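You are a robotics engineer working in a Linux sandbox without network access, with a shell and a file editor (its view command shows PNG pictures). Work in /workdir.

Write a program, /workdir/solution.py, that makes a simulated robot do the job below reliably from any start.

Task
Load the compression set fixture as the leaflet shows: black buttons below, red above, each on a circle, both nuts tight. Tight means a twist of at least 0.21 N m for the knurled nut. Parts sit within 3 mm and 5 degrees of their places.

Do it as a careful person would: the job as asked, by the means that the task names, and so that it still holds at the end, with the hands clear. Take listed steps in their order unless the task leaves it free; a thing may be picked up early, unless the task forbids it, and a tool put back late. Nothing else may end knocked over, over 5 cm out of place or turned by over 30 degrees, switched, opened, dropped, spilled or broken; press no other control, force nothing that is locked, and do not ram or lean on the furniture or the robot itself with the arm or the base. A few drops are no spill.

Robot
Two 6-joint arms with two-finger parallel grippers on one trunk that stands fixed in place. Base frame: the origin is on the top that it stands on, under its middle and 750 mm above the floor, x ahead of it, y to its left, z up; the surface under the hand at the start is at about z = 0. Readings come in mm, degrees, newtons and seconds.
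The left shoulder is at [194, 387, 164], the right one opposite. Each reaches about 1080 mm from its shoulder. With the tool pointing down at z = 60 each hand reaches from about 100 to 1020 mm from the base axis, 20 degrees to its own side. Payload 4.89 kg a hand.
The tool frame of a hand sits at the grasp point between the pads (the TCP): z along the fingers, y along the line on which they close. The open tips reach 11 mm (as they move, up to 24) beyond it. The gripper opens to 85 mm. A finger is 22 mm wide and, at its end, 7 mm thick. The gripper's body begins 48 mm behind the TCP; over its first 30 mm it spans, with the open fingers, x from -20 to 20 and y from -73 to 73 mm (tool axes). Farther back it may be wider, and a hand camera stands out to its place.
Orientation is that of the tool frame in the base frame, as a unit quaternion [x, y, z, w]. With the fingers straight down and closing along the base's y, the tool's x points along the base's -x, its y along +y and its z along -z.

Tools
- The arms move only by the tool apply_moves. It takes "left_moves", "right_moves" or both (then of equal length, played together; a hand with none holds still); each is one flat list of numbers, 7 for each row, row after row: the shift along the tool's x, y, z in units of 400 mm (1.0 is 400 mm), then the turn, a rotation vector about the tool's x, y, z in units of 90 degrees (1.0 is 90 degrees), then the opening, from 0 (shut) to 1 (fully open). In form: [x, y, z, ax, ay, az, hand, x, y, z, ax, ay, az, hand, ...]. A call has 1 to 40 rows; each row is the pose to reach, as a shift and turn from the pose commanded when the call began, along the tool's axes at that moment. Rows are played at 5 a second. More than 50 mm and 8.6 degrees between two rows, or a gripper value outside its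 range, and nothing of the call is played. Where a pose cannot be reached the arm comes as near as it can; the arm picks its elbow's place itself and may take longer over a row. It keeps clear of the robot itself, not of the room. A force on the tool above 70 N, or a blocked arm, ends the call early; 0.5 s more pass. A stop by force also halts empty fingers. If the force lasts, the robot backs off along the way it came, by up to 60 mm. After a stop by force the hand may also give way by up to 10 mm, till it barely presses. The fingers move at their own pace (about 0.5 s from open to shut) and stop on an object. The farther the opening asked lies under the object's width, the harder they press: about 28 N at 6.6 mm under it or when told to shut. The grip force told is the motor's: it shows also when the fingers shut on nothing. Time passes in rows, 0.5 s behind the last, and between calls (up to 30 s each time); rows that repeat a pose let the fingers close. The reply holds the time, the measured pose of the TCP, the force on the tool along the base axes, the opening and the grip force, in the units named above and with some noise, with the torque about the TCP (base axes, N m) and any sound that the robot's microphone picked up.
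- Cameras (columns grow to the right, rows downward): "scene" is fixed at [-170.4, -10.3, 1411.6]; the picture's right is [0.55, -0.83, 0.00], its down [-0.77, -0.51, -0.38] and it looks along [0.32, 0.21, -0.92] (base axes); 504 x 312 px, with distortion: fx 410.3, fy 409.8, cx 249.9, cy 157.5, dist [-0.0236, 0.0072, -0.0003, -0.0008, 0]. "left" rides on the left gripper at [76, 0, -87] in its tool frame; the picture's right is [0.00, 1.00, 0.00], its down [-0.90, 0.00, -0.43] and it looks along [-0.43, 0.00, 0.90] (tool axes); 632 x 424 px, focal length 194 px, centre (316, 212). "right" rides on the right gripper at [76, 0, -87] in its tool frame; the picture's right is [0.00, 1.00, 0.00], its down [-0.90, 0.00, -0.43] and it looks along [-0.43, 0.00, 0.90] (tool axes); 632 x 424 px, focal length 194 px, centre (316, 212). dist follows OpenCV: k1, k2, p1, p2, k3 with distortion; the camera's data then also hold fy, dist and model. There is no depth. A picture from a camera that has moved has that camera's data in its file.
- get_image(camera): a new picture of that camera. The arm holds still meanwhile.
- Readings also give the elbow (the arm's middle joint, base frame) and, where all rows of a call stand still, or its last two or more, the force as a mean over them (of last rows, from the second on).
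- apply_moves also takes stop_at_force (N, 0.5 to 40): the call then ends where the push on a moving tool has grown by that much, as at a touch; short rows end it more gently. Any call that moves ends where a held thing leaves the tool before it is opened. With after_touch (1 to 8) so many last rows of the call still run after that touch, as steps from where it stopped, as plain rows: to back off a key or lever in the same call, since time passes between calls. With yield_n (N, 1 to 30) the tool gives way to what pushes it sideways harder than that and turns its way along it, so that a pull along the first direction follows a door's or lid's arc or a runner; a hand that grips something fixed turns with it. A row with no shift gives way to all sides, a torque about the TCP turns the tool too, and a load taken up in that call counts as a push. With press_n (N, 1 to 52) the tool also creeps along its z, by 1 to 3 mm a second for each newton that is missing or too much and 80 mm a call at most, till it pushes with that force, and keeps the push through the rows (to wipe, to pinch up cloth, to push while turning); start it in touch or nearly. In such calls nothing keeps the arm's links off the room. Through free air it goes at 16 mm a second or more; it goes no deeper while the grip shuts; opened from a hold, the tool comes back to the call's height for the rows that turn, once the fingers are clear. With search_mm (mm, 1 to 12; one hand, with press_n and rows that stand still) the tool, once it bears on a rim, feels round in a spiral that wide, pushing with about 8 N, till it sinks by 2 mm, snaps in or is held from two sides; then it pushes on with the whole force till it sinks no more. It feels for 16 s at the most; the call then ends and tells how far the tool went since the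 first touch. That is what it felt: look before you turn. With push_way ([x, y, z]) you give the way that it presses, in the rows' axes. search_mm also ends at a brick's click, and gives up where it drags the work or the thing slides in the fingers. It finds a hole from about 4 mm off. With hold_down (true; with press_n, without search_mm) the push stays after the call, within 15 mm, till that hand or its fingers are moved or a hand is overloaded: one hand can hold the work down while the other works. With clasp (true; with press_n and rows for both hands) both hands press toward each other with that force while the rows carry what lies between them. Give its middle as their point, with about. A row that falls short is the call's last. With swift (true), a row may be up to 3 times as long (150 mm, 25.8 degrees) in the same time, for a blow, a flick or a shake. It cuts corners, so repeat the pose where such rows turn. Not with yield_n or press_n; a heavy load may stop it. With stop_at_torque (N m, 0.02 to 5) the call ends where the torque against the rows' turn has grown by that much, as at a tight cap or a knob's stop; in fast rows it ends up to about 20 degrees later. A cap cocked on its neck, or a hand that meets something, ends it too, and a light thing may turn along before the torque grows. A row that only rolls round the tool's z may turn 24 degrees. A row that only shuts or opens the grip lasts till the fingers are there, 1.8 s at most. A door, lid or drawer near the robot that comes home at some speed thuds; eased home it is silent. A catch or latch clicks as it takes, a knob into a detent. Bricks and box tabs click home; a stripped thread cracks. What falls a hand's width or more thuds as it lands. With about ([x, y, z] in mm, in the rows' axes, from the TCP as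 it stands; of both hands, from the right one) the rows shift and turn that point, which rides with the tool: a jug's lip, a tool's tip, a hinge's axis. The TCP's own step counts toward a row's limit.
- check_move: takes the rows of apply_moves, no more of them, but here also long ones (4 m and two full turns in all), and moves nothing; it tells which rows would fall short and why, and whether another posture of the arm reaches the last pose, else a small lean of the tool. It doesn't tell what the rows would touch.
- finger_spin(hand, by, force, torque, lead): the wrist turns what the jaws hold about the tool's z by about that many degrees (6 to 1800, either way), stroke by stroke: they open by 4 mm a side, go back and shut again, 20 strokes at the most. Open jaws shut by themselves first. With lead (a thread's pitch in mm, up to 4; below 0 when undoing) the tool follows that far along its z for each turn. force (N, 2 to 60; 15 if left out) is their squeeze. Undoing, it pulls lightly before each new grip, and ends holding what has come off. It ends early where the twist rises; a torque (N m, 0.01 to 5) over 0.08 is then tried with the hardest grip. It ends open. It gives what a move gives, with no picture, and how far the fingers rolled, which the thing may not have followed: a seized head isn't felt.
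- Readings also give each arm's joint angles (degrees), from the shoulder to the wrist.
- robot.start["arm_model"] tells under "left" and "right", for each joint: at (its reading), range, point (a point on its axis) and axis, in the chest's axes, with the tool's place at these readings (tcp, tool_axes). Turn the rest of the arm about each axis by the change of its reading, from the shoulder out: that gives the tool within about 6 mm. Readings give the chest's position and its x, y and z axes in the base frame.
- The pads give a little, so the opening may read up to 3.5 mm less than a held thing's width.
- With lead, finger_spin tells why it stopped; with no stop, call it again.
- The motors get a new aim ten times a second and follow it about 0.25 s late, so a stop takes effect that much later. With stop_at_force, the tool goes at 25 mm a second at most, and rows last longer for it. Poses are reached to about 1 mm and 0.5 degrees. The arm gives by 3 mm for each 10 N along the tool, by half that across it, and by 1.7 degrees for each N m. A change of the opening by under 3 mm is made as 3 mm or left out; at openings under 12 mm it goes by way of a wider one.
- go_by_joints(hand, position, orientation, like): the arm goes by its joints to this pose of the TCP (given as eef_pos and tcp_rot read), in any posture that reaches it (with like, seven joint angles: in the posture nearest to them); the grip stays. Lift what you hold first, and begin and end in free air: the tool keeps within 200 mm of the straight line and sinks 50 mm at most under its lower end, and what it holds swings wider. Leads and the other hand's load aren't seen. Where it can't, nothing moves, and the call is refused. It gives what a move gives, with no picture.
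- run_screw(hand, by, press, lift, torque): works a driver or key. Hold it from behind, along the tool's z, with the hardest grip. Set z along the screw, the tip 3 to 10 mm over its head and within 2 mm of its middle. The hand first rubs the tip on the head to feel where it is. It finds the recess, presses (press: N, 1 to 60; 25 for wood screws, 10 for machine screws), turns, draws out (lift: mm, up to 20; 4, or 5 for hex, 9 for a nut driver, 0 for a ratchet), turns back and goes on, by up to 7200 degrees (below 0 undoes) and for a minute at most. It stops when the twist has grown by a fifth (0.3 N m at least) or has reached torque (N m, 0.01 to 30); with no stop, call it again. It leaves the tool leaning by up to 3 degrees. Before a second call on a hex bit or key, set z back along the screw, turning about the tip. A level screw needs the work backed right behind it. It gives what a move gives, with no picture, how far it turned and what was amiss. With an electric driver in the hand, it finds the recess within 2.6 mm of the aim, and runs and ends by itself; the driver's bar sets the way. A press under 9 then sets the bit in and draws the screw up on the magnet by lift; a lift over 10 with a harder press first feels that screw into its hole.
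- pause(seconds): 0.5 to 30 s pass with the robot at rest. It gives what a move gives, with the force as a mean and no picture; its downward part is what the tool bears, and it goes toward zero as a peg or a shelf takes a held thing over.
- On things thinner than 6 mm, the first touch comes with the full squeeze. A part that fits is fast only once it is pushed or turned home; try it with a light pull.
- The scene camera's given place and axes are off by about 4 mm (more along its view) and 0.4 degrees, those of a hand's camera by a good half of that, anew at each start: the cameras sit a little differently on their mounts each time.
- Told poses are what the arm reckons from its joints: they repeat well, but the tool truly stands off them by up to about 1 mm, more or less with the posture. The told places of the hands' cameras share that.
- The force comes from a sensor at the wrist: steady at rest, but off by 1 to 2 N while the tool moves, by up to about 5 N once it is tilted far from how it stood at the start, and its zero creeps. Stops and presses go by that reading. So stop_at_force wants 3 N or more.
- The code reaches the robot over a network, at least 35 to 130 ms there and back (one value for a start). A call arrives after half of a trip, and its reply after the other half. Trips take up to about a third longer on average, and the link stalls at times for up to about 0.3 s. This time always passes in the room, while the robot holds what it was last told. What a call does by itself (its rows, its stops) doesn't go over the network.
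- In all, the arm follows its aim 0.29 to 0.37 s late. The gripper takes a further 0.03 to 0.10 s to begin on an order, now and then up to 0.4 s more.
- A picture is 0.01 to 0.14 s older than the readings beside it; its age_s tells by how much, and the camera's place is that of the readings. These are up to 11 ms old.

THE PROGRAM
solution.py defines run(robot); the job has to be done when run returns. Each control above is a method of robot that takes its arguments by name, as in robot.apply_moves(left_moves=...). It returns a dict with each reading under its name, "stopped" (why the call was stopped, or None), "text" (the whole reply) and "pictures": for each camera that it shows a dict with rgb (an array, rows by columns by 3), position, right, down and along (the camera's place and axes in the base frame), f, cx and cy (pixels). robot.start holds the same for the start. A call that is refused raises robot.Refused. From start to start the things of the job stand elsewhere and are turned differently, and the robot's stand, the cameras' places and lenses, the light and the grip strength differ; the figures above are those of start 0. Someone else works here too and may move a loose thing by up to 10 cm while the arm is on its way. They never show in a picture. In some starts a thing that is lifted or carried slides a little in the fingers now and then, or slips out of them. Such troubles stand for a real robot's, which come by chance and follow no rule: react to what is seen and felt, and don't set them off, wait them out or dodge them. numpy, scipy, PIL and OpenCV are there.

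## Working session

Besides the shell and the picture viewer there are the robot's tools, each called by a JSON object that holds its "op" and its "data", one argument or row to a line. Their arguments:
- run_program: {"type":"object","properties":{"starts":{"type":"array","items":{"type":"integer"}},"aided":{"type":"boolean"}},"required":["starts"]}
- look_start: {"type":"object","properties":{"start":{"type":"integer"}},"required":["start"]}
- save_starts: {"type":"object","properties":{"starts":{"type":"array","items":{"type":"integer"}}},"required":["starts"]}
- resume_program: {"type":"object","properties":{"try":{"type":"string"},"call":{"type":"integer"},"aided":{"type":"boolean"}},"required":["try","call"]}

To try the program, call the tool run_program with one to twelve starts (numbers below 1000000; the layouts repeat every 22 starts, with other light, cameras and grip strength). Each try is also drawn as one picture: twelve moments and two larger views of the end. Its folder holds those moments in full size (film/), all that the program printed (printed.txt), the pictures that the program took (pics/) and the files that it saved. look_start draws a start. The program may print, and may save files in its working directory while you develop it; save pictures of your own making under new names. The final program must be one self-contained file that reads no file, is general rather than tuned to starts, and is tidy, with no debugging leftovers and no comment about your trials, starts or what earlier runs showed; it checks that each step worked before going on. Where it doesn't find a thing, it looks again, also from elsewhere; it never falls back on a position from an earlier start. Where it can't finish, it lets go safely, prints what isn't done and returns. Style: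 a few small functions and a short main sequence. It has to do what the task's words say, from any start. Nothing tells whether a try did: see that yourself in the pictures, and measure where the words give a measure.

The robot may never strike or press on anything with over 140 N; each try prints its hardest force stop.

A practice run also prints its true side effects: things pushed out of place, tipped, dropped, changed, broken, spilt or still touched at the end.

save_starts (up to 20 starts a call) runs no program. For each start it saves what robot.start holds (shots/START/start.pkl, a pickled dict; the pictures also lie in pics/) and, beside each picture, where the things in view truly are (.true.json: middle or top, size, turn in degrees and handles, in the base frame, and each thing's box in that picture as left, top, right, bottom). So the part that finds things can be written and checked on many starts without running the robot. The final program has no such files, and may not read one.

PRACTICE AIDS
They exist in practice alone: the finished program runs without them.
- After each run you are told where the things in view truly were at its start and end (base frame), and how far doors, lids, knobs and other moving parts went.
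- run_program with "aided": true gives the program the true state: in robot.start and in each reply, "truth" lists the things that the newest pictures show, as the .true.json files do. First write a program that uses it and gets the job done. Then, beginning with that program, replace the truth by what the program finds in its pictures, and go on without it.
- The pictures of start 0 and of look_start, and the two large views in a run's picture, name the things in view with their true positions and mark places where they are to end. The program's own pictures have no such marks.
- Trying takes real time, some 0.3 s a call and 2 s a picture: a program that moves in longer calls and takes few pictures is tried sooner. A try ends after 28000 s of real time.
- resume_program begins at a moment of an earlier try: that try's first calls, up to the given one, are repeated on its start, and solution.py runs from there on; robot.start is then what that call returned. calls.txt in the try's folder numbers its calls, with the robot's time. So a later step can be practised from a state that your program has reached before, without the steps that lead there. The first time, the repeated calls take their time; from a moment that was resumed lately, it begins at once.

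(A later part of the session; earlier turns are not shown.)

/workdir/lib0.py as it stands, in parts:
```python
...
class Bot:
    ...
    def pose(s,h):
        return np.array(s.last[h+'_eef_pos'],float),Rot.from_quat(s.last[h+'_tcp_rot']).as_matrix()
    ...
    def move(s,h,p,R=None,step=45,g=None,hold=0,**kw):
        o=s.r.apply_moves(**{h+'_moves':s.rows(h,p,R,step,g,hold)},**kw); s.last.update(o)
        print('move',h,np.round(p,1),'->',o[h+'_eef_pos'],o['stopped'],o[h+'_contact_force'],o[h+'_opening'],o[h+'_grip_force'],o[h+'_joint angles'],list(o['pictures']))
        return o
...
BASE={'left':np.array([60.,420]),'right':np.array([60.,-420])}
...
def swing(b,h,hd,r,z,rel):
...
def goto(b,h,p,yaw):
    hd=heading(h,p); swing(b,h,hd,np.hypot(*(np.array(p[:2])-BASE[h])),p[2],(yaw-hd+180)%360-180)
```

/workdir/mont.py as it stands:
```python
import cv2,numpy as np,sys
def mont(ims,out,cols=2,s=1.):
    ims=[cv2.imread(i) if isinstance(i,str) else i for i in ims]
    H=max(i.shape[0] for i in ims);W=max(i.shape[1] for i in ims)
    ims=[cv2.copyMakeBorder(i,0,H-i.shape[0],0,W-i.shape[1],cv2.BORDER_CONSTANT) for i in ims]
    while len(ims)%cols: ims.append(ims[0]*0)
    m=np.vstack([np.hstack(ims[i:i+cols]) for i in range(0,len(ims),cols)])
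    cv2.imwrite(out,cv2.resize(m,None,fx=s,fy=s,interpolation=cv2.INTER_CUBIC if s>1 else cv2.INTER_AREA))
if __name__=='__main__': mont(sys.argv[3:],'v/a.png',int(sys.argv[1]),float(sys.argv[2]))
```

View /workdir/v/a.png

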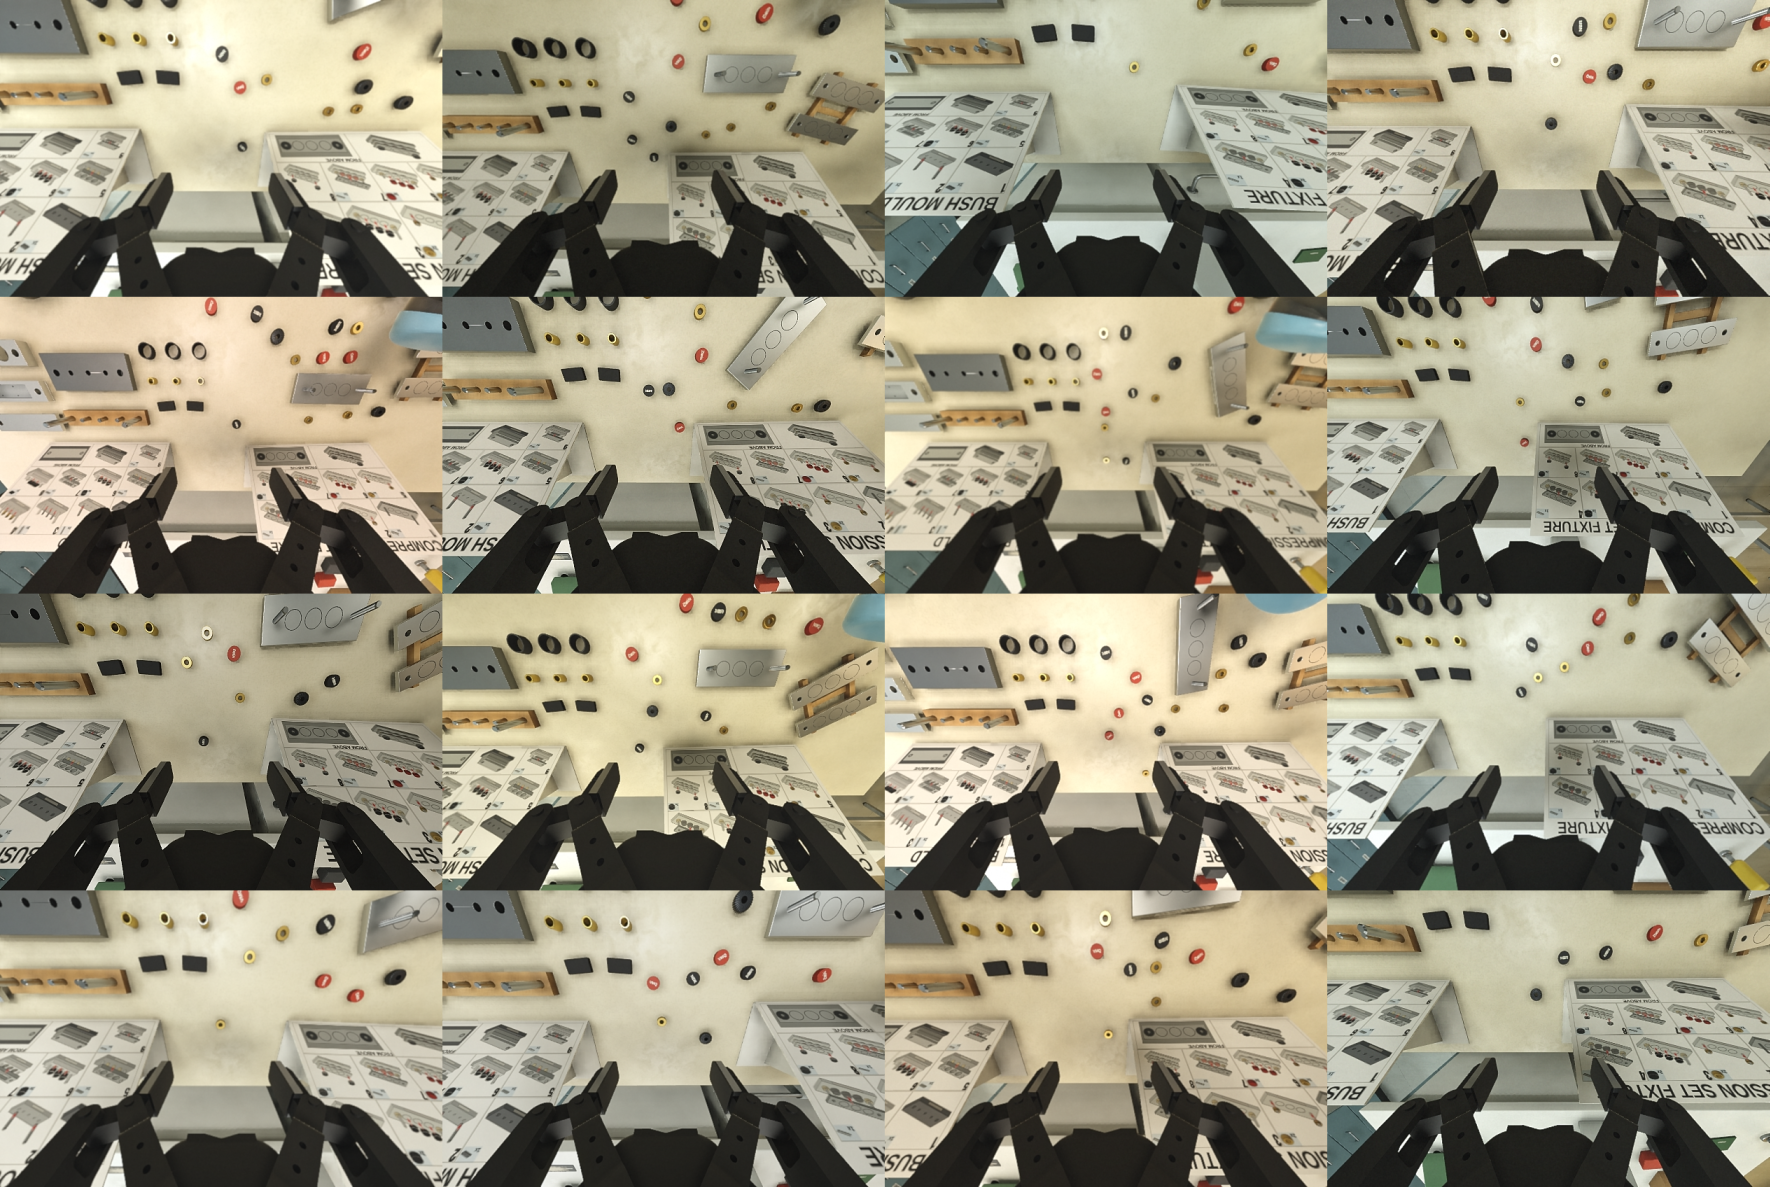

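```bash
cd /workdir
cat > m1.py <<'E'
import pickle,numpy as np,cv2
from scipy.spatial.transform import Rotation as Rot
from scipy.optimize import least_squares
from scipy.ndimage import map_coordinates
from mont import mont
np.set_printoptions(suppress=True,precision=2)
def load(n):
    o=pickle.load(open(f'runs/004_start0/p{n:03d}.pkl','rb')); return list(o['pictures'].values())[0]
def cam(p,c):
    R=np.array([p['right'],p['down'],p['along']]).T
    return p['position']+R@c[:3],R@Rot.from_rotvec(c[3:6],degrees=True).as_matrix()
def proj(p,c,X):
    o,R=cam(p,c); Y=(X-o)@R; return Y[...,:2]/Y[...,2:]*p['f']+[p['cx']-.5,p['cy']-.5]
def back(p,c,uv,z):
    o,R=cam(p,c); d=np.c_[(uv-[p['cx']-.5,p['cy']-.5])/p['f'],np.ones(len(uv))]@R.T; return o+d*((z-o[2])/d[:,2:])
ps=[load(n) for n in [6,7,8,9,10,11]]
def cen(x,k): return x[6:8]+k*x[10]*np.array([np.cos(np.radians(x[9])),np.sin(np.radians(x[9]))])
def fit(ps,x):
  for w in [5,2,1.5]:
    obs=[]
    for p in ps:
        g=p['rgb'].astype(float).mean(2)
        for k in(-1,0,1):
            a=np.linspace(0,2*np.pi,60,endpoint=False)[:,None]; r=x[11]+np.linspace(-w,w,61)
            X=np.stack([cen(x,k)[0]+r*np.cos(a),cen(x,k)[1]+r*np.sin(a),0*r*a+x[8]],-1)
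            uv=proj(p,x,X); v=map_coordinates(g,[uv[...,1],uv[...,0]],order=3,cval=np.nan); j=np.nan_to_num(v).argmin(1)
            ok=(np.minimum(v[:,0],v[:,-1])-v.min(1)>10)
            obs.append((p,k,uv[np.arange(60),j][ok]))
    def res(x): return np.concatenate([np.linalg.norm(back(p,x,uv,x[8])[:,:2]-cen(x,k),axis=1)-x[11] for p,k,uv in obs])
    s=least_squares(res,x,loss='cauchy',f_scale=.3); x=s.x; print(x,np.median(abs(s.fun)))
  return x
def ortho(p,x,z,s=5,W=220,H=100):
    u,v=np.meshgrid((np.arange(W*s)-W*s/2+.5)/s,(np.arange(H*s)-H*s/2+.5)/s); a=np.radians(x[9])
    uv=proj(p,x,np.stack([x[6]+u*np.cos(a)+v*np.sin(a),x[7]+u*np.sin(a)-v*np.cos(a),0*u+z],-1)).astype('f4')
    im=cv2.remap(p['rgb'][...,::-1].copy(),uv[...,0],uv[...,1],cv2.INTER_CUBIC)
    for t in range(0,W,10): cv2.line(im,(t*s,H*s//2+40),(t*s,H*s//2+50),(0,0,255))
    return im
x=fit(ps,np.array([0,0,0,0,0,0,290,245,15,-90,38,17.]))
pl=[load(2),load(3)]
y=fit(pl,np.array([0,0,0,0,0,0,395,490,22,-73,x[10],x[11]]))
mont([ortho(ps[1],x,x[8],4),ortho(ps[1],x,68,4),ortho(ps[4],x,x[8],4),ortho(ps[4],x,68,4),ortho(pl[1],y,y[8],4),ortho(ps[2],x,68,4)],'v/a.png')
E
python3 m1.py
```

```text
[  1.54   0.25  -1.63  -0.15  -0.1   -0.02 290.31 246.14  16.76 -89.98
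  40.02  16.15] 0.087068245497683
[  1.56   0.51  -2.14  -0.16  -0.11  -0.01 290.33 246.14  17.34 -89.99
  40.01  16.15] 0.07251777467738485
[  1.54   0.48  -2.08  -0.15  -0.11  -0.02 290.33 246.13  17.28 -89.98
  40.01  16.15] 0.08366586994618785
[ -71.24   -0.06  141.57   -0.03   26.72  -55.32  393.31  510.16 -106.27
  -11.29   40.22   16.25] 0.0739130362807785
[  -19.16 -2909.48  6180.18    -0.12     8.59   -17.52   381.17   535.33
 -6808.6    -53.19    40.07    16.17] 0.058591979709834874
[  -12.54 -2913.68  6181.23    -0.11     6.56   -13.29   380.89   533.77
 -6811.37   -57.88    40.07    16.17] 0.054782395901623815
```

View /workdir/v/a.png

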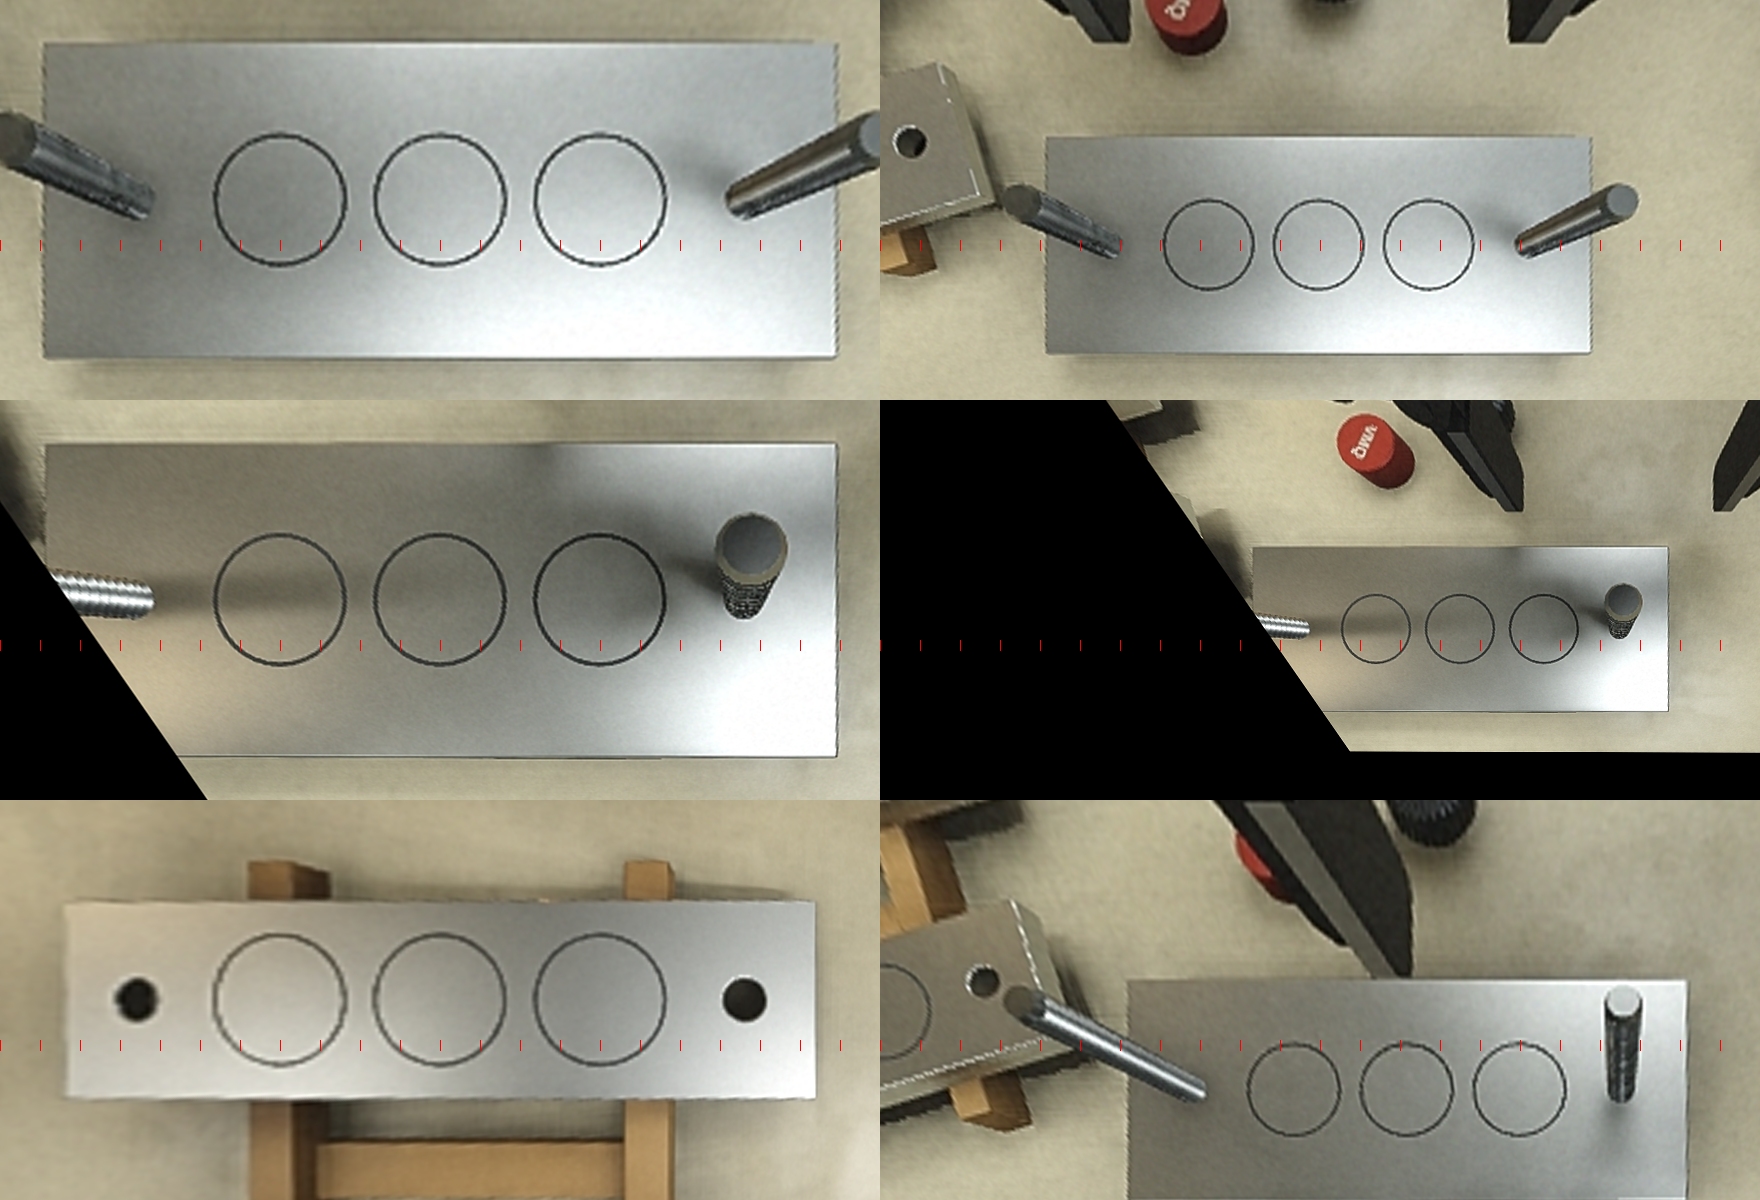

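```bash
cd /workdir
cat lib0.py - > solution.py <<'E'
import re
def first(o):
    m=re.search(r'\(row (\d+): ([^;]*)',o['text'])
    return (int(m[1])-1,m[2]) if m else (None,o['text'][:80])
def run(robot):
    b=Bot(robot); data=[]
    def look(h,p,yaw):
        goto(b,h,p,yaw); b.move(h,p,hold=2)
        o=robot.get_image(camera=h); data.append(dict(hand=h,pic=o['pictures'][h],truth=o['truth'],pos=b.last[h+'_eef_pos'],rot=b.last[h+'_tcp_rot']))
    for h in BASE:
        p,R=b.pose(h); b.move(h,[p[0],p[1],360])
    swing(b,'right',0,400,400,0)
    goto(b,'left',[340,450,360],0)
    look('left',[340,450,220],0); look('left',[330,620,220],0); look('left',[170,660,220],60)
    swing(b,'left',165,480,430,0)
    goto(b,'right',[400,60,340],0)
    look('right',[530,80,330],0)
    goto(b,'right',[350,20,330],0)
    for p in [(350,20,220),(190,60,220),(200,240,220),(350,290,220)]: look('right',p,0)
    pickle.dump(data,open('data.pkl','wb'))
E
```

```text
(no output)
```

{"op": "run_program", "data": {
  "starts": [0,1,2,3,4,5,6,7,8,9,10],
  "aided": true
}}

```text
start 0: the program ran to its end; ended at 44 s after 31 calls; force stops 0; side effects: none; picture: runs/005_start0/film.png
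truly, at the start (base frame, mm): fixture base middle [290.0, 245.0, 34.0], turned -90.0 degrees; set button middle [137.0, 277.0, 6.0], turned 77.0 degrees; set button middle [466.0, -18.0, 6.0], turned -141.0 degrees; set button middle [158.0, -69.0, 6.0], turned 26.0 degrees; spacer ring middle [408.0, -5.0, 5.0], turned -12.0 degrees; spacer ring middle [523.0, -45.0, 5.0], turned -114.0 degrees; platen middle [303.0, 462.0, 18.0], turned -73.0 degrees; set button middle [384.0, 296.0, 6.0], turned 155.0 degrees; set button middle [129.0, 147.0, 6.0], turned 118.0 degrees; set button middle [319.0, 43.0, 6.0], turned 23.0 degrees; spacer ring middle [189.0, 167.0, 5.0], turned 136.0 degrees; spacer ring middle [373.0, 41.0, 5.0], turned -45.0 degrees; platen middle [395.0, 490.0, 18.0], turned -73.0 degrees; knurled nut middle [193.0, 304.0, 9.0], turned -124.0 degrees; knurled nut middle [402.0, 239.0, 9.0], turned 7.0 degrees; leaflet middle [599.0, 259.0, 133.0], turned -94.0 degrees
truly, at the end (base frame, mm): fixture base middle [290.0, 245.0, 34.0], turned -90.0 degrees; set button middle [137.0, 277.0, 6.0], turned 77.0 degrees; set button middle [466.0, -18.0, 6.0], turned -141.0 degrees; set button middle [158.0, -69.0, 6.0], turned 26.0 degrees; spacer ring middle [408.0, -5.0, 5.0], turned -12.0 degrees; spacer ring middle [523.0, -45.0, 5.0], turned -114.0 degrees; platen middle [303.0, 462.0, 18.0], turned -73.0 degrees; set button middle [384.0, 296.0, 6.0], turned 155.0 degrees; set button middle [129.0, 147.0, 6.0], turned 118.0 degrees; set button middle [319.0, 43.0, 6.0], turned 23.0 degrees; spacer ring middle [189.0, 167.0, 5.0], turned 136.0 degrees; spacer ring middle [373.0, 41.0, 5.0], turned -45.0 degrees; platen middle [395.0, 490.0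, 18.0], turned -73.0 degrees; knurled nut middle [193.0, 304.0, 9.0], turned -124.0 degrees; knurled nut middle [402.0, 239.0, 9.0], turned 7.0 degrees; leaflet middle [599.0, 259.0, 133.0], turned -94.0 degrees
85.2 0.0 [-76.2, -14.6, 0.0, 100.7, 86.2, 90.0, -76.2] []
move right [470.9  59.3 360. ] -> [470.6, 59.2, 360.4] None [0.0, 0.3, 0.3] 85.2 0.1 [37.1, 17.2, 0.0, 68.0, 85.3, 90.0, 37.1] []
swing right [ 437. -286.  400.] [437.1, -286.0, 399.7] None [-0.1, -14.9, 0.0, 95.1, 80.2, 89.9, -0.1]
swing left [340. 450. 360.] [339.6, 450.6, 359.8] None [-34.6, -33.7, 0.0, 111.3, 77.7, 90.1, -34.6]
swing left [340. 450. 220.] [339.9, 448.8, 220.7] None [-34.3, -34.5, 0.0, 132.1, 97.5, 90.0, -34.3]
move left [340 450 220] -> [340.3, 450.7, 219.2] None [0.9, 0.0, 0.2] 85.2 0.1 [-34.6, -34.4, 0.0, 132.2, 97.8, 90.0, -34.6] []
swing left [330. 620. 220.] [329.9, 619.6, 220.1] None [-60.2, -24.1, 0.0, 127.3, 103.0, 89.8, -60.2]
move left [330 620 220] -> [330.7, 620.1, 220.1] None [0.4, -0.2, -0.2] 85.2 0.1 [-59.9, -24.0, 0.0, 127.3, 103.3, 90.0, -60.0] []
swing left [170. 660. 220.] [169.4, 659.9, 219.8] None [-96.0, -38.3, 0.0, 133.6, 95.4, 90.0, -36.1]
move left [170 660 220] -> [170.4, 660.7, 219.8] None [0.1, -0.1, 0.3] 85.2 0.1 [-95.6, -38.1, 0.0, 133.5, 95.5, 90.1, -35.8] []
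swing left [-351.  669.  430.] [-351.5, 666.9, 428.2] None [-165.2, -2.8, 0.0, 80.7, 77.5, 90.1, 0.1]
swing right [400.  60. 340.] [399.6, 59.7, 339.8] None [41.6, 11.0, 0.0, 79.0, 89.8, 90.1, 41.6]
swing right [530.  80. 330.] [530.7, 79.9, 329.8] None [35.4, 25.5, 0.0, 61.0, 86.3, 89.9, 35.4]
move right [530  80 330] -> [529.6, 79.6, 330.1] None [-0.2, 0.3, 0.1] 85.2 0.0 [35.5, 25.2, 0.0, 61.3, 86.5, 90.0, 35.5] []
swing right [350.  20. 330.] [349.7, 20.6, 330.5] None [42.0, 2.4, 0.0, 90.0, 92.5, 90.0, 42.0]
swing right [350.  20. 220.] [349.9, 20.0, 219.2] None [41.9, 5.2, 0.0, 103.5, 108.6, 90.0, 41.9]
move right [350  20 220] -> [349.6, 19.9, 220.4] None [0.2, 0.5, 0.4] 85.2 0.0 [41.9, 5.1, 0.0, 103.5, 108.6, 90.0, 41.9] []
swing right [190.  60. 220.] [190.2, 60.1, 220.4] None [59.2, 1.1, 0.0, 107.8, 108.9, 90.0, 59.2]
move right [190  60 220] -> [190.3, 60.2, 220.3] None [0.1, 0.4, -0.2] 85.2 0.0 [59.2, 1.1, 0.0, 107.7, 108.8, 90.0, 59.2] []
swing right [200. 240. 220.] [199.7, 239.9, 219.7] None [66.6, 25.0, 0.0, 77.9, 102.8, 90.0, 66.6]
move right [200 240 220] -> [199.8, 239.9, 220.7] None [-0.2, 0.8, -0.1] 85.2 0.0 [66.6, 24.9, 0.0, 77.9, 102.8, 90.0, 66.6] []
swing right [350. 290. 220.] [350.4, 290.0, 219.7] None [57.7, 38.6, 0.0, 56.4, 94.9, 89.9, 57.7]
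move right [350 290 220] -> [350.2, 289.9, 219.5] None [-0.2, 0.7, -0.1] 85.2 0.2 [57.7, 38.5, 0.0, 56.6, 95.1, 90.0, 57.7] []

start 1: the program ran to its end; ended at 40 s after 31 calls; force stops 0; side effects: none; picture: runs/005_start1/film.png
truly, at the start (base frame, mm): fixture base middle [211.0, 367.0, 34.0], turned -71.0 degrees; set button middle [216.0, 87.0, 6.0], turned -178.0 degrees; set button middle [556.0, 132.0, 6.0], turned -134.0 degrees; set button middle [335.0, 73.0, 6.0], turned 136.0 degrees; spacer ring middle [456.0, 346.0, 5.0], turned -46.0 degrees; spacer ring middle [450.0, 415.0, 5.0], turned 100.0 degrees; platen middle [214.0, 606.0, 18.0], turned -86.0 degrees; set button middle [331.0, 374.0, 6.0], turned 153.0 degrees; set button middle [114.0, 220.0, 6.0], turned 178.0 degrees; set button middle [401.0, 116.0, 6.0], turned 115.0 degrees; spacer ring middle [223.0, 219.0, 5.0], turned 27.0 degrees; spacer ring middle [384.0, 177.0, 5.0], turned -74.0 degrees; platen middle [310.0, 613.0, 18.0], turned -86.0 degrees; knurled nut middle [399.0, 403.0, 9.0], turned -88.0 degrees; knurled nut middle [434.0, 515.0, 9.0], turned -151.0 degrees; rubber charge middle [380.0, -52.0, 6.0], turned -94.0 degrees
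truly, at the end (base frame, mm): fixture base middle [211.0, 367.0, 34.0], turned -71.0 degrees; set button middle [216.0, 87.0, 6.0], turned -178.0 degrees; set button middle [335.0, 73.0, 6.0], turned 136.0 degrees; spacer ring middle [456.0, 346.0, 5.0], turned -46.0 degrees; spacer ring middle [450.0, 415.0, 5.0], turned 100.0 degrees; platen middle [214.0, 606.0, 18.0], turned -86.0 degrees; set button middle [331.0, 374.0, 6.0], turned 153.0 degrees; set button middle [401.0, 116.0, 6.0], turned 115.0 degrees; spacer ring middle [223.0, 219.0, 5.0], turned 27.0 degrees; spacer ring middle [384.0, 177.0, 5.0], turned -74.0 degrees; platen middle [310.0, 613.0, 18.0], turned -86.0 degrees; knurled nut middle [399.0, 403.0, 9.0], turned -88.0 degrees; knurled nut middle [434.0, 515.0, 9.0], turned -151.0 degrees; leaflet middle [606.0, 403.0, 133.0], turned -89.0 degrees; inner tube middle [310.0, -29.0, 12.0], turned -90.0 degrees; plate rest middle [262.0, 610.0, 7.0], turned -86.0 degrees
0.1 [-75.7, -14.1, 0.0, 100.4, 86.3, 90.0, -75.7] []
move right [468.9  72.4 360. ] -> [469.1, 72.5, 360.7] None [0.2, -0.4, 0.0] 85.1 0.0 [38.2, 18.6, 0.0, 66.2, 84.9, 90.0, 38.2] []
swing right [ 437. -286.  400.] [436.5, -286.1, 399.6] None [-0.1, -15.1, 0.0, 95.2, 80.2, 89.9, -0.1]
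swing left [340. 450. 360.] [339.5, 449.8, 360.3] None [-34.4, -33.7, 0.0, 111.3, 77.7, 90.1, -34.4]
swing left [340. 450. 220.] [340.4, 448.8, 219.9] None [-34.3, -34.4, 0.0, 132.1, 97.6, 90.0, -34.3]
move left [340 450 220] -> [340.5, 450.9, 220.3] None [-0.4, 0.0, -0.2] 85.1 0.1 [-34.6, -34.4, 0.0, 132.1, 97.7, 90.0, -34.6] []
swing left [330. 620. 220.] [329.5, 620.5, 219.7] None [-60.4, -24.0, 0.0, 127.3, 103.0, 89.7, -60.4]
move left [330 620 220] -> [330.3, 620.0, 219.4] None [-0.1, -0.6, -0.1] 85.1 0.1 [-60.0, -24.0, 0.0, 127.3, 103.2, 89.9, -60.1] []
swing left [170. 660. 220.] [169.5, 659.7, 220.1] None [-96.0, -38.5, 0.0, 133.6, 95.3, 90.0, -36.0]
move left [170 660 220] -> [169.7, 659.7, 220.0] None [0.0, 0.1, 0.3] 85.1 0.1 [-95.8, -38.4, 0.0, 133.5, 95.3, 90.1, -36.0] []
swing left [-351.  669.  430.] [-350.5, 666.8, 430.0] None [-165.2, -2.9, 0.0, 80.6, 77.3, 90.1, -0.1]
swing right [400.  60. 340.] [399.7, 60.1, 340.1] None [41.6, 10.9, 0.0, 78.9, 89.8, 90.1, 41.6]
swing right [530.  80. 330.] [530.5, 79.7, 329.8] None [35.4, 25.4, 0.0, 61.0, 86.3, 89.9, 35.4]
move right [530  80 330] -> [530.0, 79.8, 330.0] None [0.3, -0.2, 0.4] 85.1 0.1 [35.5, 25.3, 0.0, 61.2, 86.5, 90.0, 35.5] []
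swing right [350.  20. 330.] [349.6, 19.9, 330.2] None [41.9, 2.3, 0.0, 90.2, 92.6, 90.1, 41.9]
swing right [350.  20. 220.] [349.5, 20.4, 219.5] None [42.0, 5.2, 0.0, 103.5, 108.6, 90.0, 42.0]
move right [350  20 220] -> [350.6, 20.1, 220.4] None [0.1, -0.1, 0.0] 85.1 0.1 [41.7, 5.3, 0.0, 103.2, 108.2, 89.6, 41.7] []
swing right [190.  60. 220.] [189.1, 60.0, 219.5] None [59.4, 1.1, 0.0, 107.9, 109.0, 90.2, 59.5]
move right [190  60 220] -> [190.0, 59.5, 220.3] None [0.5, -0.2, -0.2] 85.1 0.1 [59.2, 1.0, 0.0, 107.8, 108.7, 90.0, 59.2] []
swing right [200. 240. 220.] [200.2, 240.8, 219.0] None [66.6, 25.2, 0.0, 77.6, 102.6, 90.1, 66.6]
move right [200 240 220] -> [200.2, 239.7, 220.1] None [0.4, -0.4, -0.1] 85.1 0.0 [66.5, 24.9, 0.0, 78.0, 102.8, 90.0, 66.6] []
swing right [350. 290. 220.] [350.2, 289.6, 221.4] None [57.7, 38.5, 0.0, 56.3, 94.7, 89.9, 57.7]
move right [350 290 220] -> [350.2, 290.0, 219.5] None [-0.2, 0.0, 0.5] 85.1 0.0 [57.7, 38.6, 0.0, 56.5, 95.0, 90.0, 57.7] []

start 2: the program ran to its end; ended at 41 s after 31 calls; force stops 0; side effects: none; picture: runs/005_start2/film.png
truly, at the start (base frame, mm): fixture base middle [290.0, 245.0, 34.0], turned -90.0 degrees; set button middle [341.0, -44.0, 6.0], turned 47.0 degrees; set button middle [521.0, 16.0, 6.0], turned 5.0 degrees; set button middle [461.0, -47.0, 6.0], turned 64.0 degrees; spacer ring middle [195.0, 133.0, 5.0], turned 127.0 degrees; spacer ring middle [422.0, 239.0, 5.0], turned 60.0 degrees; platen middle [331.0, 509.0, 18.0], turned -104.0 degrees; set button middle [263.0, 80.0, 6.0], turned 136.0 degrees; set button middle [151.0, 71.0, 6.0], turned 89.0 degrees; set button middle [178.0, 254.0, 6.0], turned -21.0 degrees; spacer ring middle [364.0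, 333.0, 5.0], turned 127.0 degrees; spacer ring middle [445.0, 170.0, 5.0], turned -179.0 degrees; platen middle [424.0, 487.0, 18.0], turned -104.0 degrees; knurled nut middle [198.0, 394.0, 9.0], turned -61.0 degrees; knurled nut middle [418.0, 67.0, 9.0], turned 160.0 degrees; plate rest middle [378.0, 498.0, 7.0], turned -104.0 degrees
truly, at the end (base frame, mm): fixture base middle [290.0, 245.0, 34.0], turned -90.0 degrees; set button middle [341.0, -44.0, 6.0], turned 47.0 degrees; set button middle [521.0, 16.0, 6.0], turned 5.0 degrees; set button middle [461.0, -47.0, 6.0], turned 64.0 degrees; spacer ring middle [195.0, 133.0, 5.0], turned 127.0 degrees; spacer ring middle [422.0, 239.0, 5.0], turned 60.0 degrees; platen middle [331.0, 509.0, 18.0], turned -104.0 degrees; set button middle [263.0, 80.0, 6.0], turned 136.0 degrees; set button middle [151.0, 71.0, 6.0], turned 89.0 degrees; set button middle [178.0, 254.0, 6.0], turned -21.0 degrees; spacer ring middle [364.0, 333.0, 5.0], turned 127.0 degrees; spacer ring middle [445.0, 170.0, 5.0], turned -179.0 degrees; platen middle [424.0, 487.0, 18.0], turned -104.0 degrees; knurled nut middle [198.0, 394.0, 9.0], turned -61.0 degrees; knurled nut middle [418.0, 67.0, 9.0], turned 160.0 degrees; leaflet middle [598.0, 270.0, 133.0], turned -89.0 degrees
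1 0.1 [-27.3, -14.8, 0.0, 100.9, 86.1, 90.0, -27.3] []
move right [386.1  47.  360. ] -> [386.0, 46.8, 360.3] None [0.0, -0.2, 0.1] 85.1 0.1 [41.5, 8.3, 0.0, 79.1, 87.6, 90.0, 41.5] []
swing right [ 437. -286.  400.] [437.1, -285.5, 400.5] None [0.0, -14.9, 0.0, 95.0, 80.2, 89.9, 0.0]
swing left [340. 450. 360.] [339.8, 450.2, 360.3] None [-34.6, -33.7, 0.0, 111.2, 77.6, 89.9, -34.7]
swing left [340. 450. 220.] [339.0, 450.1, 220.3] None [-34.7, -34.6, 0.0, 132.1, 97.4, 90.0, -34.7]
move left [340 450 220] -> [340.7, 449.7, 219.2] None [-0.3, -0.3, 0.9] 85.1 0.0 [-34.4, -34.4, 0.0, 132.2, 97.8, 90.0, -34.4] []
swing left [330. 620. 220.] [329.9, 620.1, 220.1] None [-60.1, -24.0, 0.0, 127.3, 103.2, 89.9, -60.1]
move left [330 620 220] -> [329.9, 620.1, 220.1] None [0.2, -0.4, -0.5] 85.1 0.1 [-60.0, -24.0, 0.0, 127.3, 103.2, 90.0, -60.1] []
swing left [170. 660. 220.] [170.6, 659.8, 220.4] None [-95.6, -38.0, 0.0, 133.3, 95.1, 90.1, -35.6]
move left [170 660 220] -> [169.3, 660.4, 220.4] None [-0.2, -0.2, -0.7] 85.1 0.0 [-95.8, -38.0, 0.0, 133.3, 95.1, 90.2, -35.9] []
swing left [-351.  669.  430.] [-351.1, 665.1, 428.2] None [-165.6, -3.2, 0.0, 81.1, 77.7, 89.7, -0.2]
swing right [400.  60. 340.] [399.5, 59.6, 339.6] None [41.6, 10.9, 0.0, 79.1, 90.0, 90.1, 41.7]
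swing right [530.  80. 330.] [530.0, 80.0, 329.5] None [35.5, 25.6, 0.0, 60.7, 85.9, 89.8, 35.5]
move right [530  80 330] -> [529.8, 80.0, 329.6] None [-0.5, 0.4, -0.1] 85.1 0.0 [35.5, 25.5, 0.0, 60.9, 86.1, 89.9, 35.5] []
swing right [350.  20. 330.] [350.3, 20.1, 329.7] None [41.9, 2.3, 0.0, 90.2, 92.8, 90.1, 41.9]
swing right [350.  20. 220.] [349.0, 19.7, 220.3] None [41.9, 5.2, 0.0, 103.3, 108.1, 89.9, 41.4]
move right [350  20 220] -> [350.1, 20.3, 219.9] None [-0.1, 0.3, 0.4] 85.1 0.0 [41.8, 5.3, 0.0, 103.2, 108.2, 89.9, 41.4] []
swing right [190.  60. 220.] [190.3, 60.9, 219.6] None [59.4, 1.1, 0.0, 107.8, 109.2, 90.2, 59.4]
move right [190  60 220] -> [190.1, 59.5, 219.8] None [-0.4, 0.2, 0.2] 85.1 0.0 [59.2, 1.0, 0.0, 108.0, 109.1, 90.1, 59.3] []
swing right [200. 240. 220.] [200.5, 240.2, 219.8] None [66.6, 25.0, 0.0, 77.9, 102.9, 90.2, 66.6]
move right [200 240 220] -> [199.5, 239.9, 220.6] None [-0.1, 0.3, 0.1] 85.1 0.1 [66.6, 24.8, 0.0, 78.1, 103.0, 90.1, 66.7] []
swing right [350. 290. 220.] [350.3, 288.9, 220.0] None [57.6, 38.4, 0.0, 56.6, 95.0, 90.0, 57.7]
move right [350 290 220] -> [349.9, 290.5, 219.8] None [-0.2, 0.3, 0.0] 85.1 0.1 [57.8, 38.6, 0.0, 56.4, 95.0, 90.0, 57.8] []

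start 3: the program ran to its end; ended at 45 s after 31 calls; force stops 0; side effects: none; picture: runs/005_start3/film.png
truly, at the start (base frame, mm): fixture base middle [290.0, 345.0, 34.0], turned -90.0 degrees; set button middle [86.0, 2.0, 6.0], turned -87.0 degrees; set button middle [190.0, 344.0, 6.0], turned -173.0 degrees; set button middle [283.0, 43.0, 6.0], turned -99.0 degrees; spacer ring middle [447.0, 70.0, 5.0], turned 58.0 degrees; spacer ring middle [245.0, 108.0, 5.0], turned 46.0 degrees; platen middle [319.0, 605.0, 18.0], turned -69.0 degrees; set button middle [442.0, 404.0, 6.0], turned 76.0 degrees; set button middle [177.0, 446.0, 6.0], turned -50.0 degrees; set button middle [193.0, 198.0, 6.0], turned -34.0 degrees; spacer ring middle [327.0, 207.0, 5.0], turned -3.0 degrees; spacer ring middle [413.0, 343.0, 5.0], turned 158.0 degrees; platen middle [409.0, 639.0, 18.0], turned -69.0 degrees; knurled nut middle [135.0, 528.0, 9.0], turned 71.0 degrees; knurled nut middle [203.0, 261.0, 9.0], turned -152.0 degrees; rubber charge middle [380.0, -52.0, 6.0], turned -94.0 degrees
truly, at the end (base frame, mm): fixture base middle [290.0, 345.0, 34.0], turned -90.0 degrees; set button middle [190.0, 344.0, 6.0], turned -173.0 degrees; set button middle [283.0, 43.0, 6.0], turned -99.0 degrees; spacer ring middle [447.0, 70.0, 5.0], turned 58.0 degrees; spacer ring middle [245.0, 108.0, 5.0], turned 46.0 degrees; platen middle [319.0, 605.0, 18.0], turned -69.0 degrees; set button middle [442.0, 404.0, 6.0], turned 76.0 degrees; set button middle [177.0, 446.0, 6.0], turned -50.0 degrees; set button middle [193.0, 198.0, 6.0], turned -34.0 degrees; spacer ring middle [327.0, 207.0, 5.0], turned -3.0 degrees; spacer ring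 middle [413.0, 343.0, 5.0], turned 158.0 degrees; platen middle [409.0, 639.0, 18.0], turned -69.0 degrees; knurled nut middle [135.0, 528.0, 9.0], turned 71.0 degrees; knurled nut middle [203.0, 261.0, 9.0], turned -152.0 degrees; leaflet middle [595.0, 388.0, 133.0], turned -93.0 degrees; inner tube middle [310.0, -29.0, 12.0], turned -90.0 degrees
] 85.2 0.0 [-88.4, 0.8, 0.0, 87.3, 88.3, 90.2, -88.3] []
move right [561.4   1.5 360. ] -> [561.3, 1.5, 360.3] None [0.3, 0.2, -0.3] 85.2 0.1 [28.2, 20.8, 0.0, 63.2, 84.1, 90.0, 28.2] []
swing right [ 437. -286.  400.] [437.3, -286.0, 400.2] None [-0.1, -15.0, 0.0, 95.1, 80.3, 89.9, -0.1]
swing left [340. 450. 360.] [339.5, 449.9, 359.7] None [-34.3, -33.8, 0.0, 111.4, 77.9, 90.2, -34.2]
swing left [340. 450. 220.] [339.9, 449.6, 220.3] None [-34.5, -34.3, 0.0, 131.9, 97.3, 90.0, -34.4]
move left [340 450 220] -> [340.0, 449.5, 220.0] None [-0.1, 0.0, 0.3] 85.2 0.0 [-34.5, -34.3, 0.0, 132.0, 97.4, 90.0, -34.4] []
swing left [330. 620. 220.] [330.6, 620.7, 219.1] None [-60.4, -24.0, 0.0, 127.5, 103.4, 89.5, -60.4]
move left [330 620 220] -> [330.0, 619.8, 220.2] None [0.0, -0.4, 0.3] 85.2 0.0 [-60.3, -24.3, 0.0, 127.5, 103.3, 89.6, -60.2] []
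swing left [170. 660. 220.] [170.4, 660.2, 220.0] None [-95.8, -38.2, 0.0, 133.5, 95.4, 89.9, -36.0]
move left [170 660 220] -> [170.0, 660.6, 220.8] None [0.3, 0.0, -0.1] 85.2 0.1 [-95.8, -38.1, 0.0, 133.3, 95.3, 90.0, -36.1] []
swing left [-351.  669.  430.] [-349.7, 668.6, 430.9] None [-164.9, -3.2, 0.0, 80.8, 77.8, 90.0, 0.1]
swing right [400.  60. 340.] [398.7, 59.9, 340.1] None [41.6, 10.9, 0.0, 79.0, 89.9, 90.1, 41.6]
swing right [530.  80. 330.] [530.7, 79.7, 329.5] None [35.4, 25.4, 0.0, 61.1, 86.4, 90.0, 35.4]
move right [530  80 330] -> [530.0, 79.9, 330.0] None [0.1, 0.1, -0.1] 85.2 0.1 [35.5, 25.3, 0.0, 61.2, 86.6, 90.0, 35.5] []
swing right [350.  20. 330.] [350.1, 19.6, 331.2] None [41.7, 2.3, 0.0, 89.9, 92.3, 89.6, 41.7]
swing right [350.  20. 220.] [349.9, 20.0, 219.7] None [41.9, 5.2, 0.0, 103.5, 108.6, 90.0, 41.9]
move right [350  20 220] -> [349.8, 20.0, 220.0] None [0.3, 0.2, 0.4] 85.2 0.1 [41.9, 5.1, 0.0, 103.5, 108.7, 90.0, 41.9] []
swing right [190.  60. 220.] [190.3, 59.9, 219.7] None [59.3, 1.1, 0.0, 107.9, 109.0, 90.2, 59.3]
move right [190  60 220] -> [190.5, 59.9, 219.7] None [0.3, -0.3, -0.2] 85.2 0.1 [59.2, 1.1, 0.0, 107.8, 108.9, 90.0, 59.2] []
swing right [200. 240. 220.] [199.5, 240.4, 218.6] None [66.7, 25.2, 0.0, 77.6, 102.4, 90.2, 66.8]
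move right [200 240 220] -> [200.5, 239.5, 221.1] None [0.0, -0.2, -0.6] 85.2 0.1 [66.6, 25.0, 0.0, 77.7, 102.4, 90.1, 66.6] []
swing right [350. 290. 220.] [349.3, 290.0, 219.5] None [57.7, 38.6, 0.0, 56.5, 94.8, 89.7, 57.7]
move right [350 290 220] -> [350.5, 290.1, 220.2] None [-0.6, 0.1, -0.4] 85.2 0.0 [57.6, 38.6, 0.0, 56.3, 94.8, 89.7, 57.6] []

start 4: the program ran to its end; ended at 41 s after 31 calls; force stops 0; side effects: none; picture: runs/005_start4/film.png
truly, at the start (base frame, mm): fixture base middle [290.0, 345.0, 34.0], turned -90.0 degrees; set button middle [110.0, 179.0, 6.0], turned 32.0 degrees; set button middle [295.0, 123.0, 6.0], turned -175.0 degrees; spacer ring middle [362.0, 538.0, 5.0], turned -94.0 degrees; spacer ring middle [352.0, 76.0, 5.0], turned 144.0 degrees; platen middle [189.0, 631.0, 18.0], turned -95.0 degrees; set button middle [384.0, 155.0, 6.0], turned -104.0 degrees; set button middle [284.0, 492.0, 6.0], turned 88.0 degrees; set button middle [140.0, 11.0, 6.0], turned -112.0 degrees; spacer ring middle [400.0, 298.0, 5.0], turned 107.0 degrees; spacer ring middle [286.0, 183.0, 5.0], turned 51.0 degrees; platen middle [285.0, 623.0, 18.0], turned -95.0 degrees; knurled nut middle [375.0, 209.0, 9.0], turned -153.0 degrees; knurled nut middle [494.0, 67.0, 9.0], turned 166.0 degrees; leaflet middle [544.0, 462.0, 133.0], turned -91.0 degrees; rubber charge middle [380.0, -52.0, 6.0], turned -94.0 degrees
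truly, at the end (base frame, mm): fixture base middle [290.0, 345.0, 34.0], turned -90.0 degrees; set button middle [162.0, 359.0, 6.0], turned -145.0 degrees; set button middle [110.0, 179.0, 6.0], turned 32.0 degrees; set button middle [295.0, 123.0, 6.0], turned -175.0 degrees; spacer ring middle [362.0, 538.0, 5.0], turned -94.0 degrees; spacer ring middle [352.0, 76.0, 5.0], turned 144.0 degrees; platen middle [189.0, 631.0, 18.0], turned -95.0 degrees; set button middle [384.0, 155.0, 6.0], turned -104.0 degrees; set button middle [284.0, 492.0, 6.0], turned 88.0 degrees; set button middle [140.0, 11.0, 6.0], turned -112.0 degrees; spacer ring middle [400.0, 298.0, 5.0], turned 107.0 degrees; spacer ring middle [286.0, 183.0, 5.0], turned 51.0 degrees; platen middle [285.0, 623.0, 18.0], turned -95.0 degrees; knurled nut middle [375.0, 209.0, 9.0], turned -153.0 degrees; knurled nut middle [494.0, 67.0, 9.0], turned 166.0 degrees; leaflet middle [544.0, 462.0, 133.0], turned -91.0 degrees
.1 0.0 [-24.0, -22.3, 0.0, 105.7, 83.6, 90.0, -23.9] []
move right [470.8  59.1 360. ] -> [471.0, 59.2, 359.8] None [-0.4, 0.0, -0.4] 85.1 0.0 [37.1, 17.2, 0.0, 68.1, 85.4, 90.0, 37.1] []
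swing right [ 437. -286.  400.] [436.5, -285.7, 400.9] None [0.0, -15.0, 0.0, 95.0, 80.1, 89.9, 0.0]
swing left [340. 450. 360.] [339.6, 449.6, 359.7] None [-34.6, -33.7, 0.0, 111.3, 77.7, 89.9, -34.5]
swing left [340. 450. 220.] [339.7, 449.9, 221.0] None [-34.6, -34.6, 0.0, 132.0, 97.4, 90.0, -34.5]
move left [340 450 220] -> [340.3, 450.6, 219.9] None [0.8, -1.3, 0.5] 85.1 0.2 [-34.6, -34.4, 0.0, 132.1, 97.7, 90.0, -34.6] []
swing left [330. 620. 220.] [329.6, 619.7, 219.7] None [-60.2, -24.1, 0.0, 127.4, 103.2, 89.8, -60.1]
move left [330 620 220] -> [330.5, 620.4, 219.6] None [0.6, -2.0, -0.4] 85.1 0.1 [-60.0, -24.0, 0.0, 127.4, 103.4, 90.0, -60.0] []
swing left [170. 660. 220.] [170.2, 659.6, 220.5] None [-96.0, -38.4, 0.0, 133.5, 95.1, 89.8, -35.9]
move left [170 660 220] -> [169.7, 660.0, 220.7] None [1.1, -0.3, 0.4] 85.1 0.0 [-96.0, -38.3, 0.0, 133.4, 95.2, 89.9, -36.0] []
swing left [-351.  669.  430.] [-350.1, 669.2, 431.2] None [-164.9, -3.0, 0.0, 80.5, 77.6, 90.1, 0.0]
swing right [400.  60. 340.] [399.8, 59.3, 339.0] None [41.5, 10.9, 0.0, 79.1, 90.0, 90.1, 41.6]
swing right [530.  80. 330.] [530.0, 79.4, 329.8] None [35.5, 25.5, 0.0, 60.9, 86.1, 89.9, 35.4]
move right [530  80 330] -> [530.7, 80.4, 329.9] None [-0.2, 0.1, 0.1] 85.1 0.1 [35.5, 25.5, 0.0, 60.8, 86.2, 90.0, 35.5] []
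swing right [350.  20. 330.] [349.3, 20.4, 330.1] None [41.9, 2.3, 0.0, 90.2, 92.7, 90.0, 41.9]
swing right [350.  20. 220.] [349.9, 19.9, 220.4] None [41.8, 5.1, 0.0, 103.5, 108.5, 90.0, 41.8]
move right [350  20 220] -> [349.9, 19.9, 220.3] None [-0.3, 0.0, 0.5] 85.1 0.1 [41.8, 5.1, 0.0, 103.5, 108.6, 90.0, 41.8] []
swing right [190.  60. 220.] [190.2, 60.0, 219.8] None [59.2, 1.1, 0.0, 107.9, 109.1, 90.1, 59.2]
move right [190  60 220] -> [190.3, 59.9, 219.8] None [-0.2, 0.0, 0.1] 85.1 0.1 [59.1, 1.0, 0.0, 107.9, 109.0, 90.0, 59.1] []
swing right [200. 240. 220.] [199.5, 240.4, 219.5] None [66.6, 25.0, 0.0, 77.9, 102.8, 90.0, 66.6]
move right [200 240 220] -> [199.9, 239.7, 220.4] None [-0.8, -0.2, 0.5] 85.1 0.0 [66.5, 24.9, 0.0, 78.0, 102.9, 90.0, 66.5] []
swing right [350. 290. 220.] [350.5, 290.0, 219.6] None [57.7, 38.6, 0.0, 56.5, 95.0, 89.9, 57.6]
move right [350 290 220] -> [350.4, 289.9, 219.4] None [-0.6, -0.2, 0.1] 85.1 0.1 [57.7, 38.5, 0.0, 56.6, 95.2, 90.0, 57.7] []

start 5: the program ran to its end; ended at 41 s after 31 calls; force stops 0; side effects: none; picture: runs/005_start5/film.png
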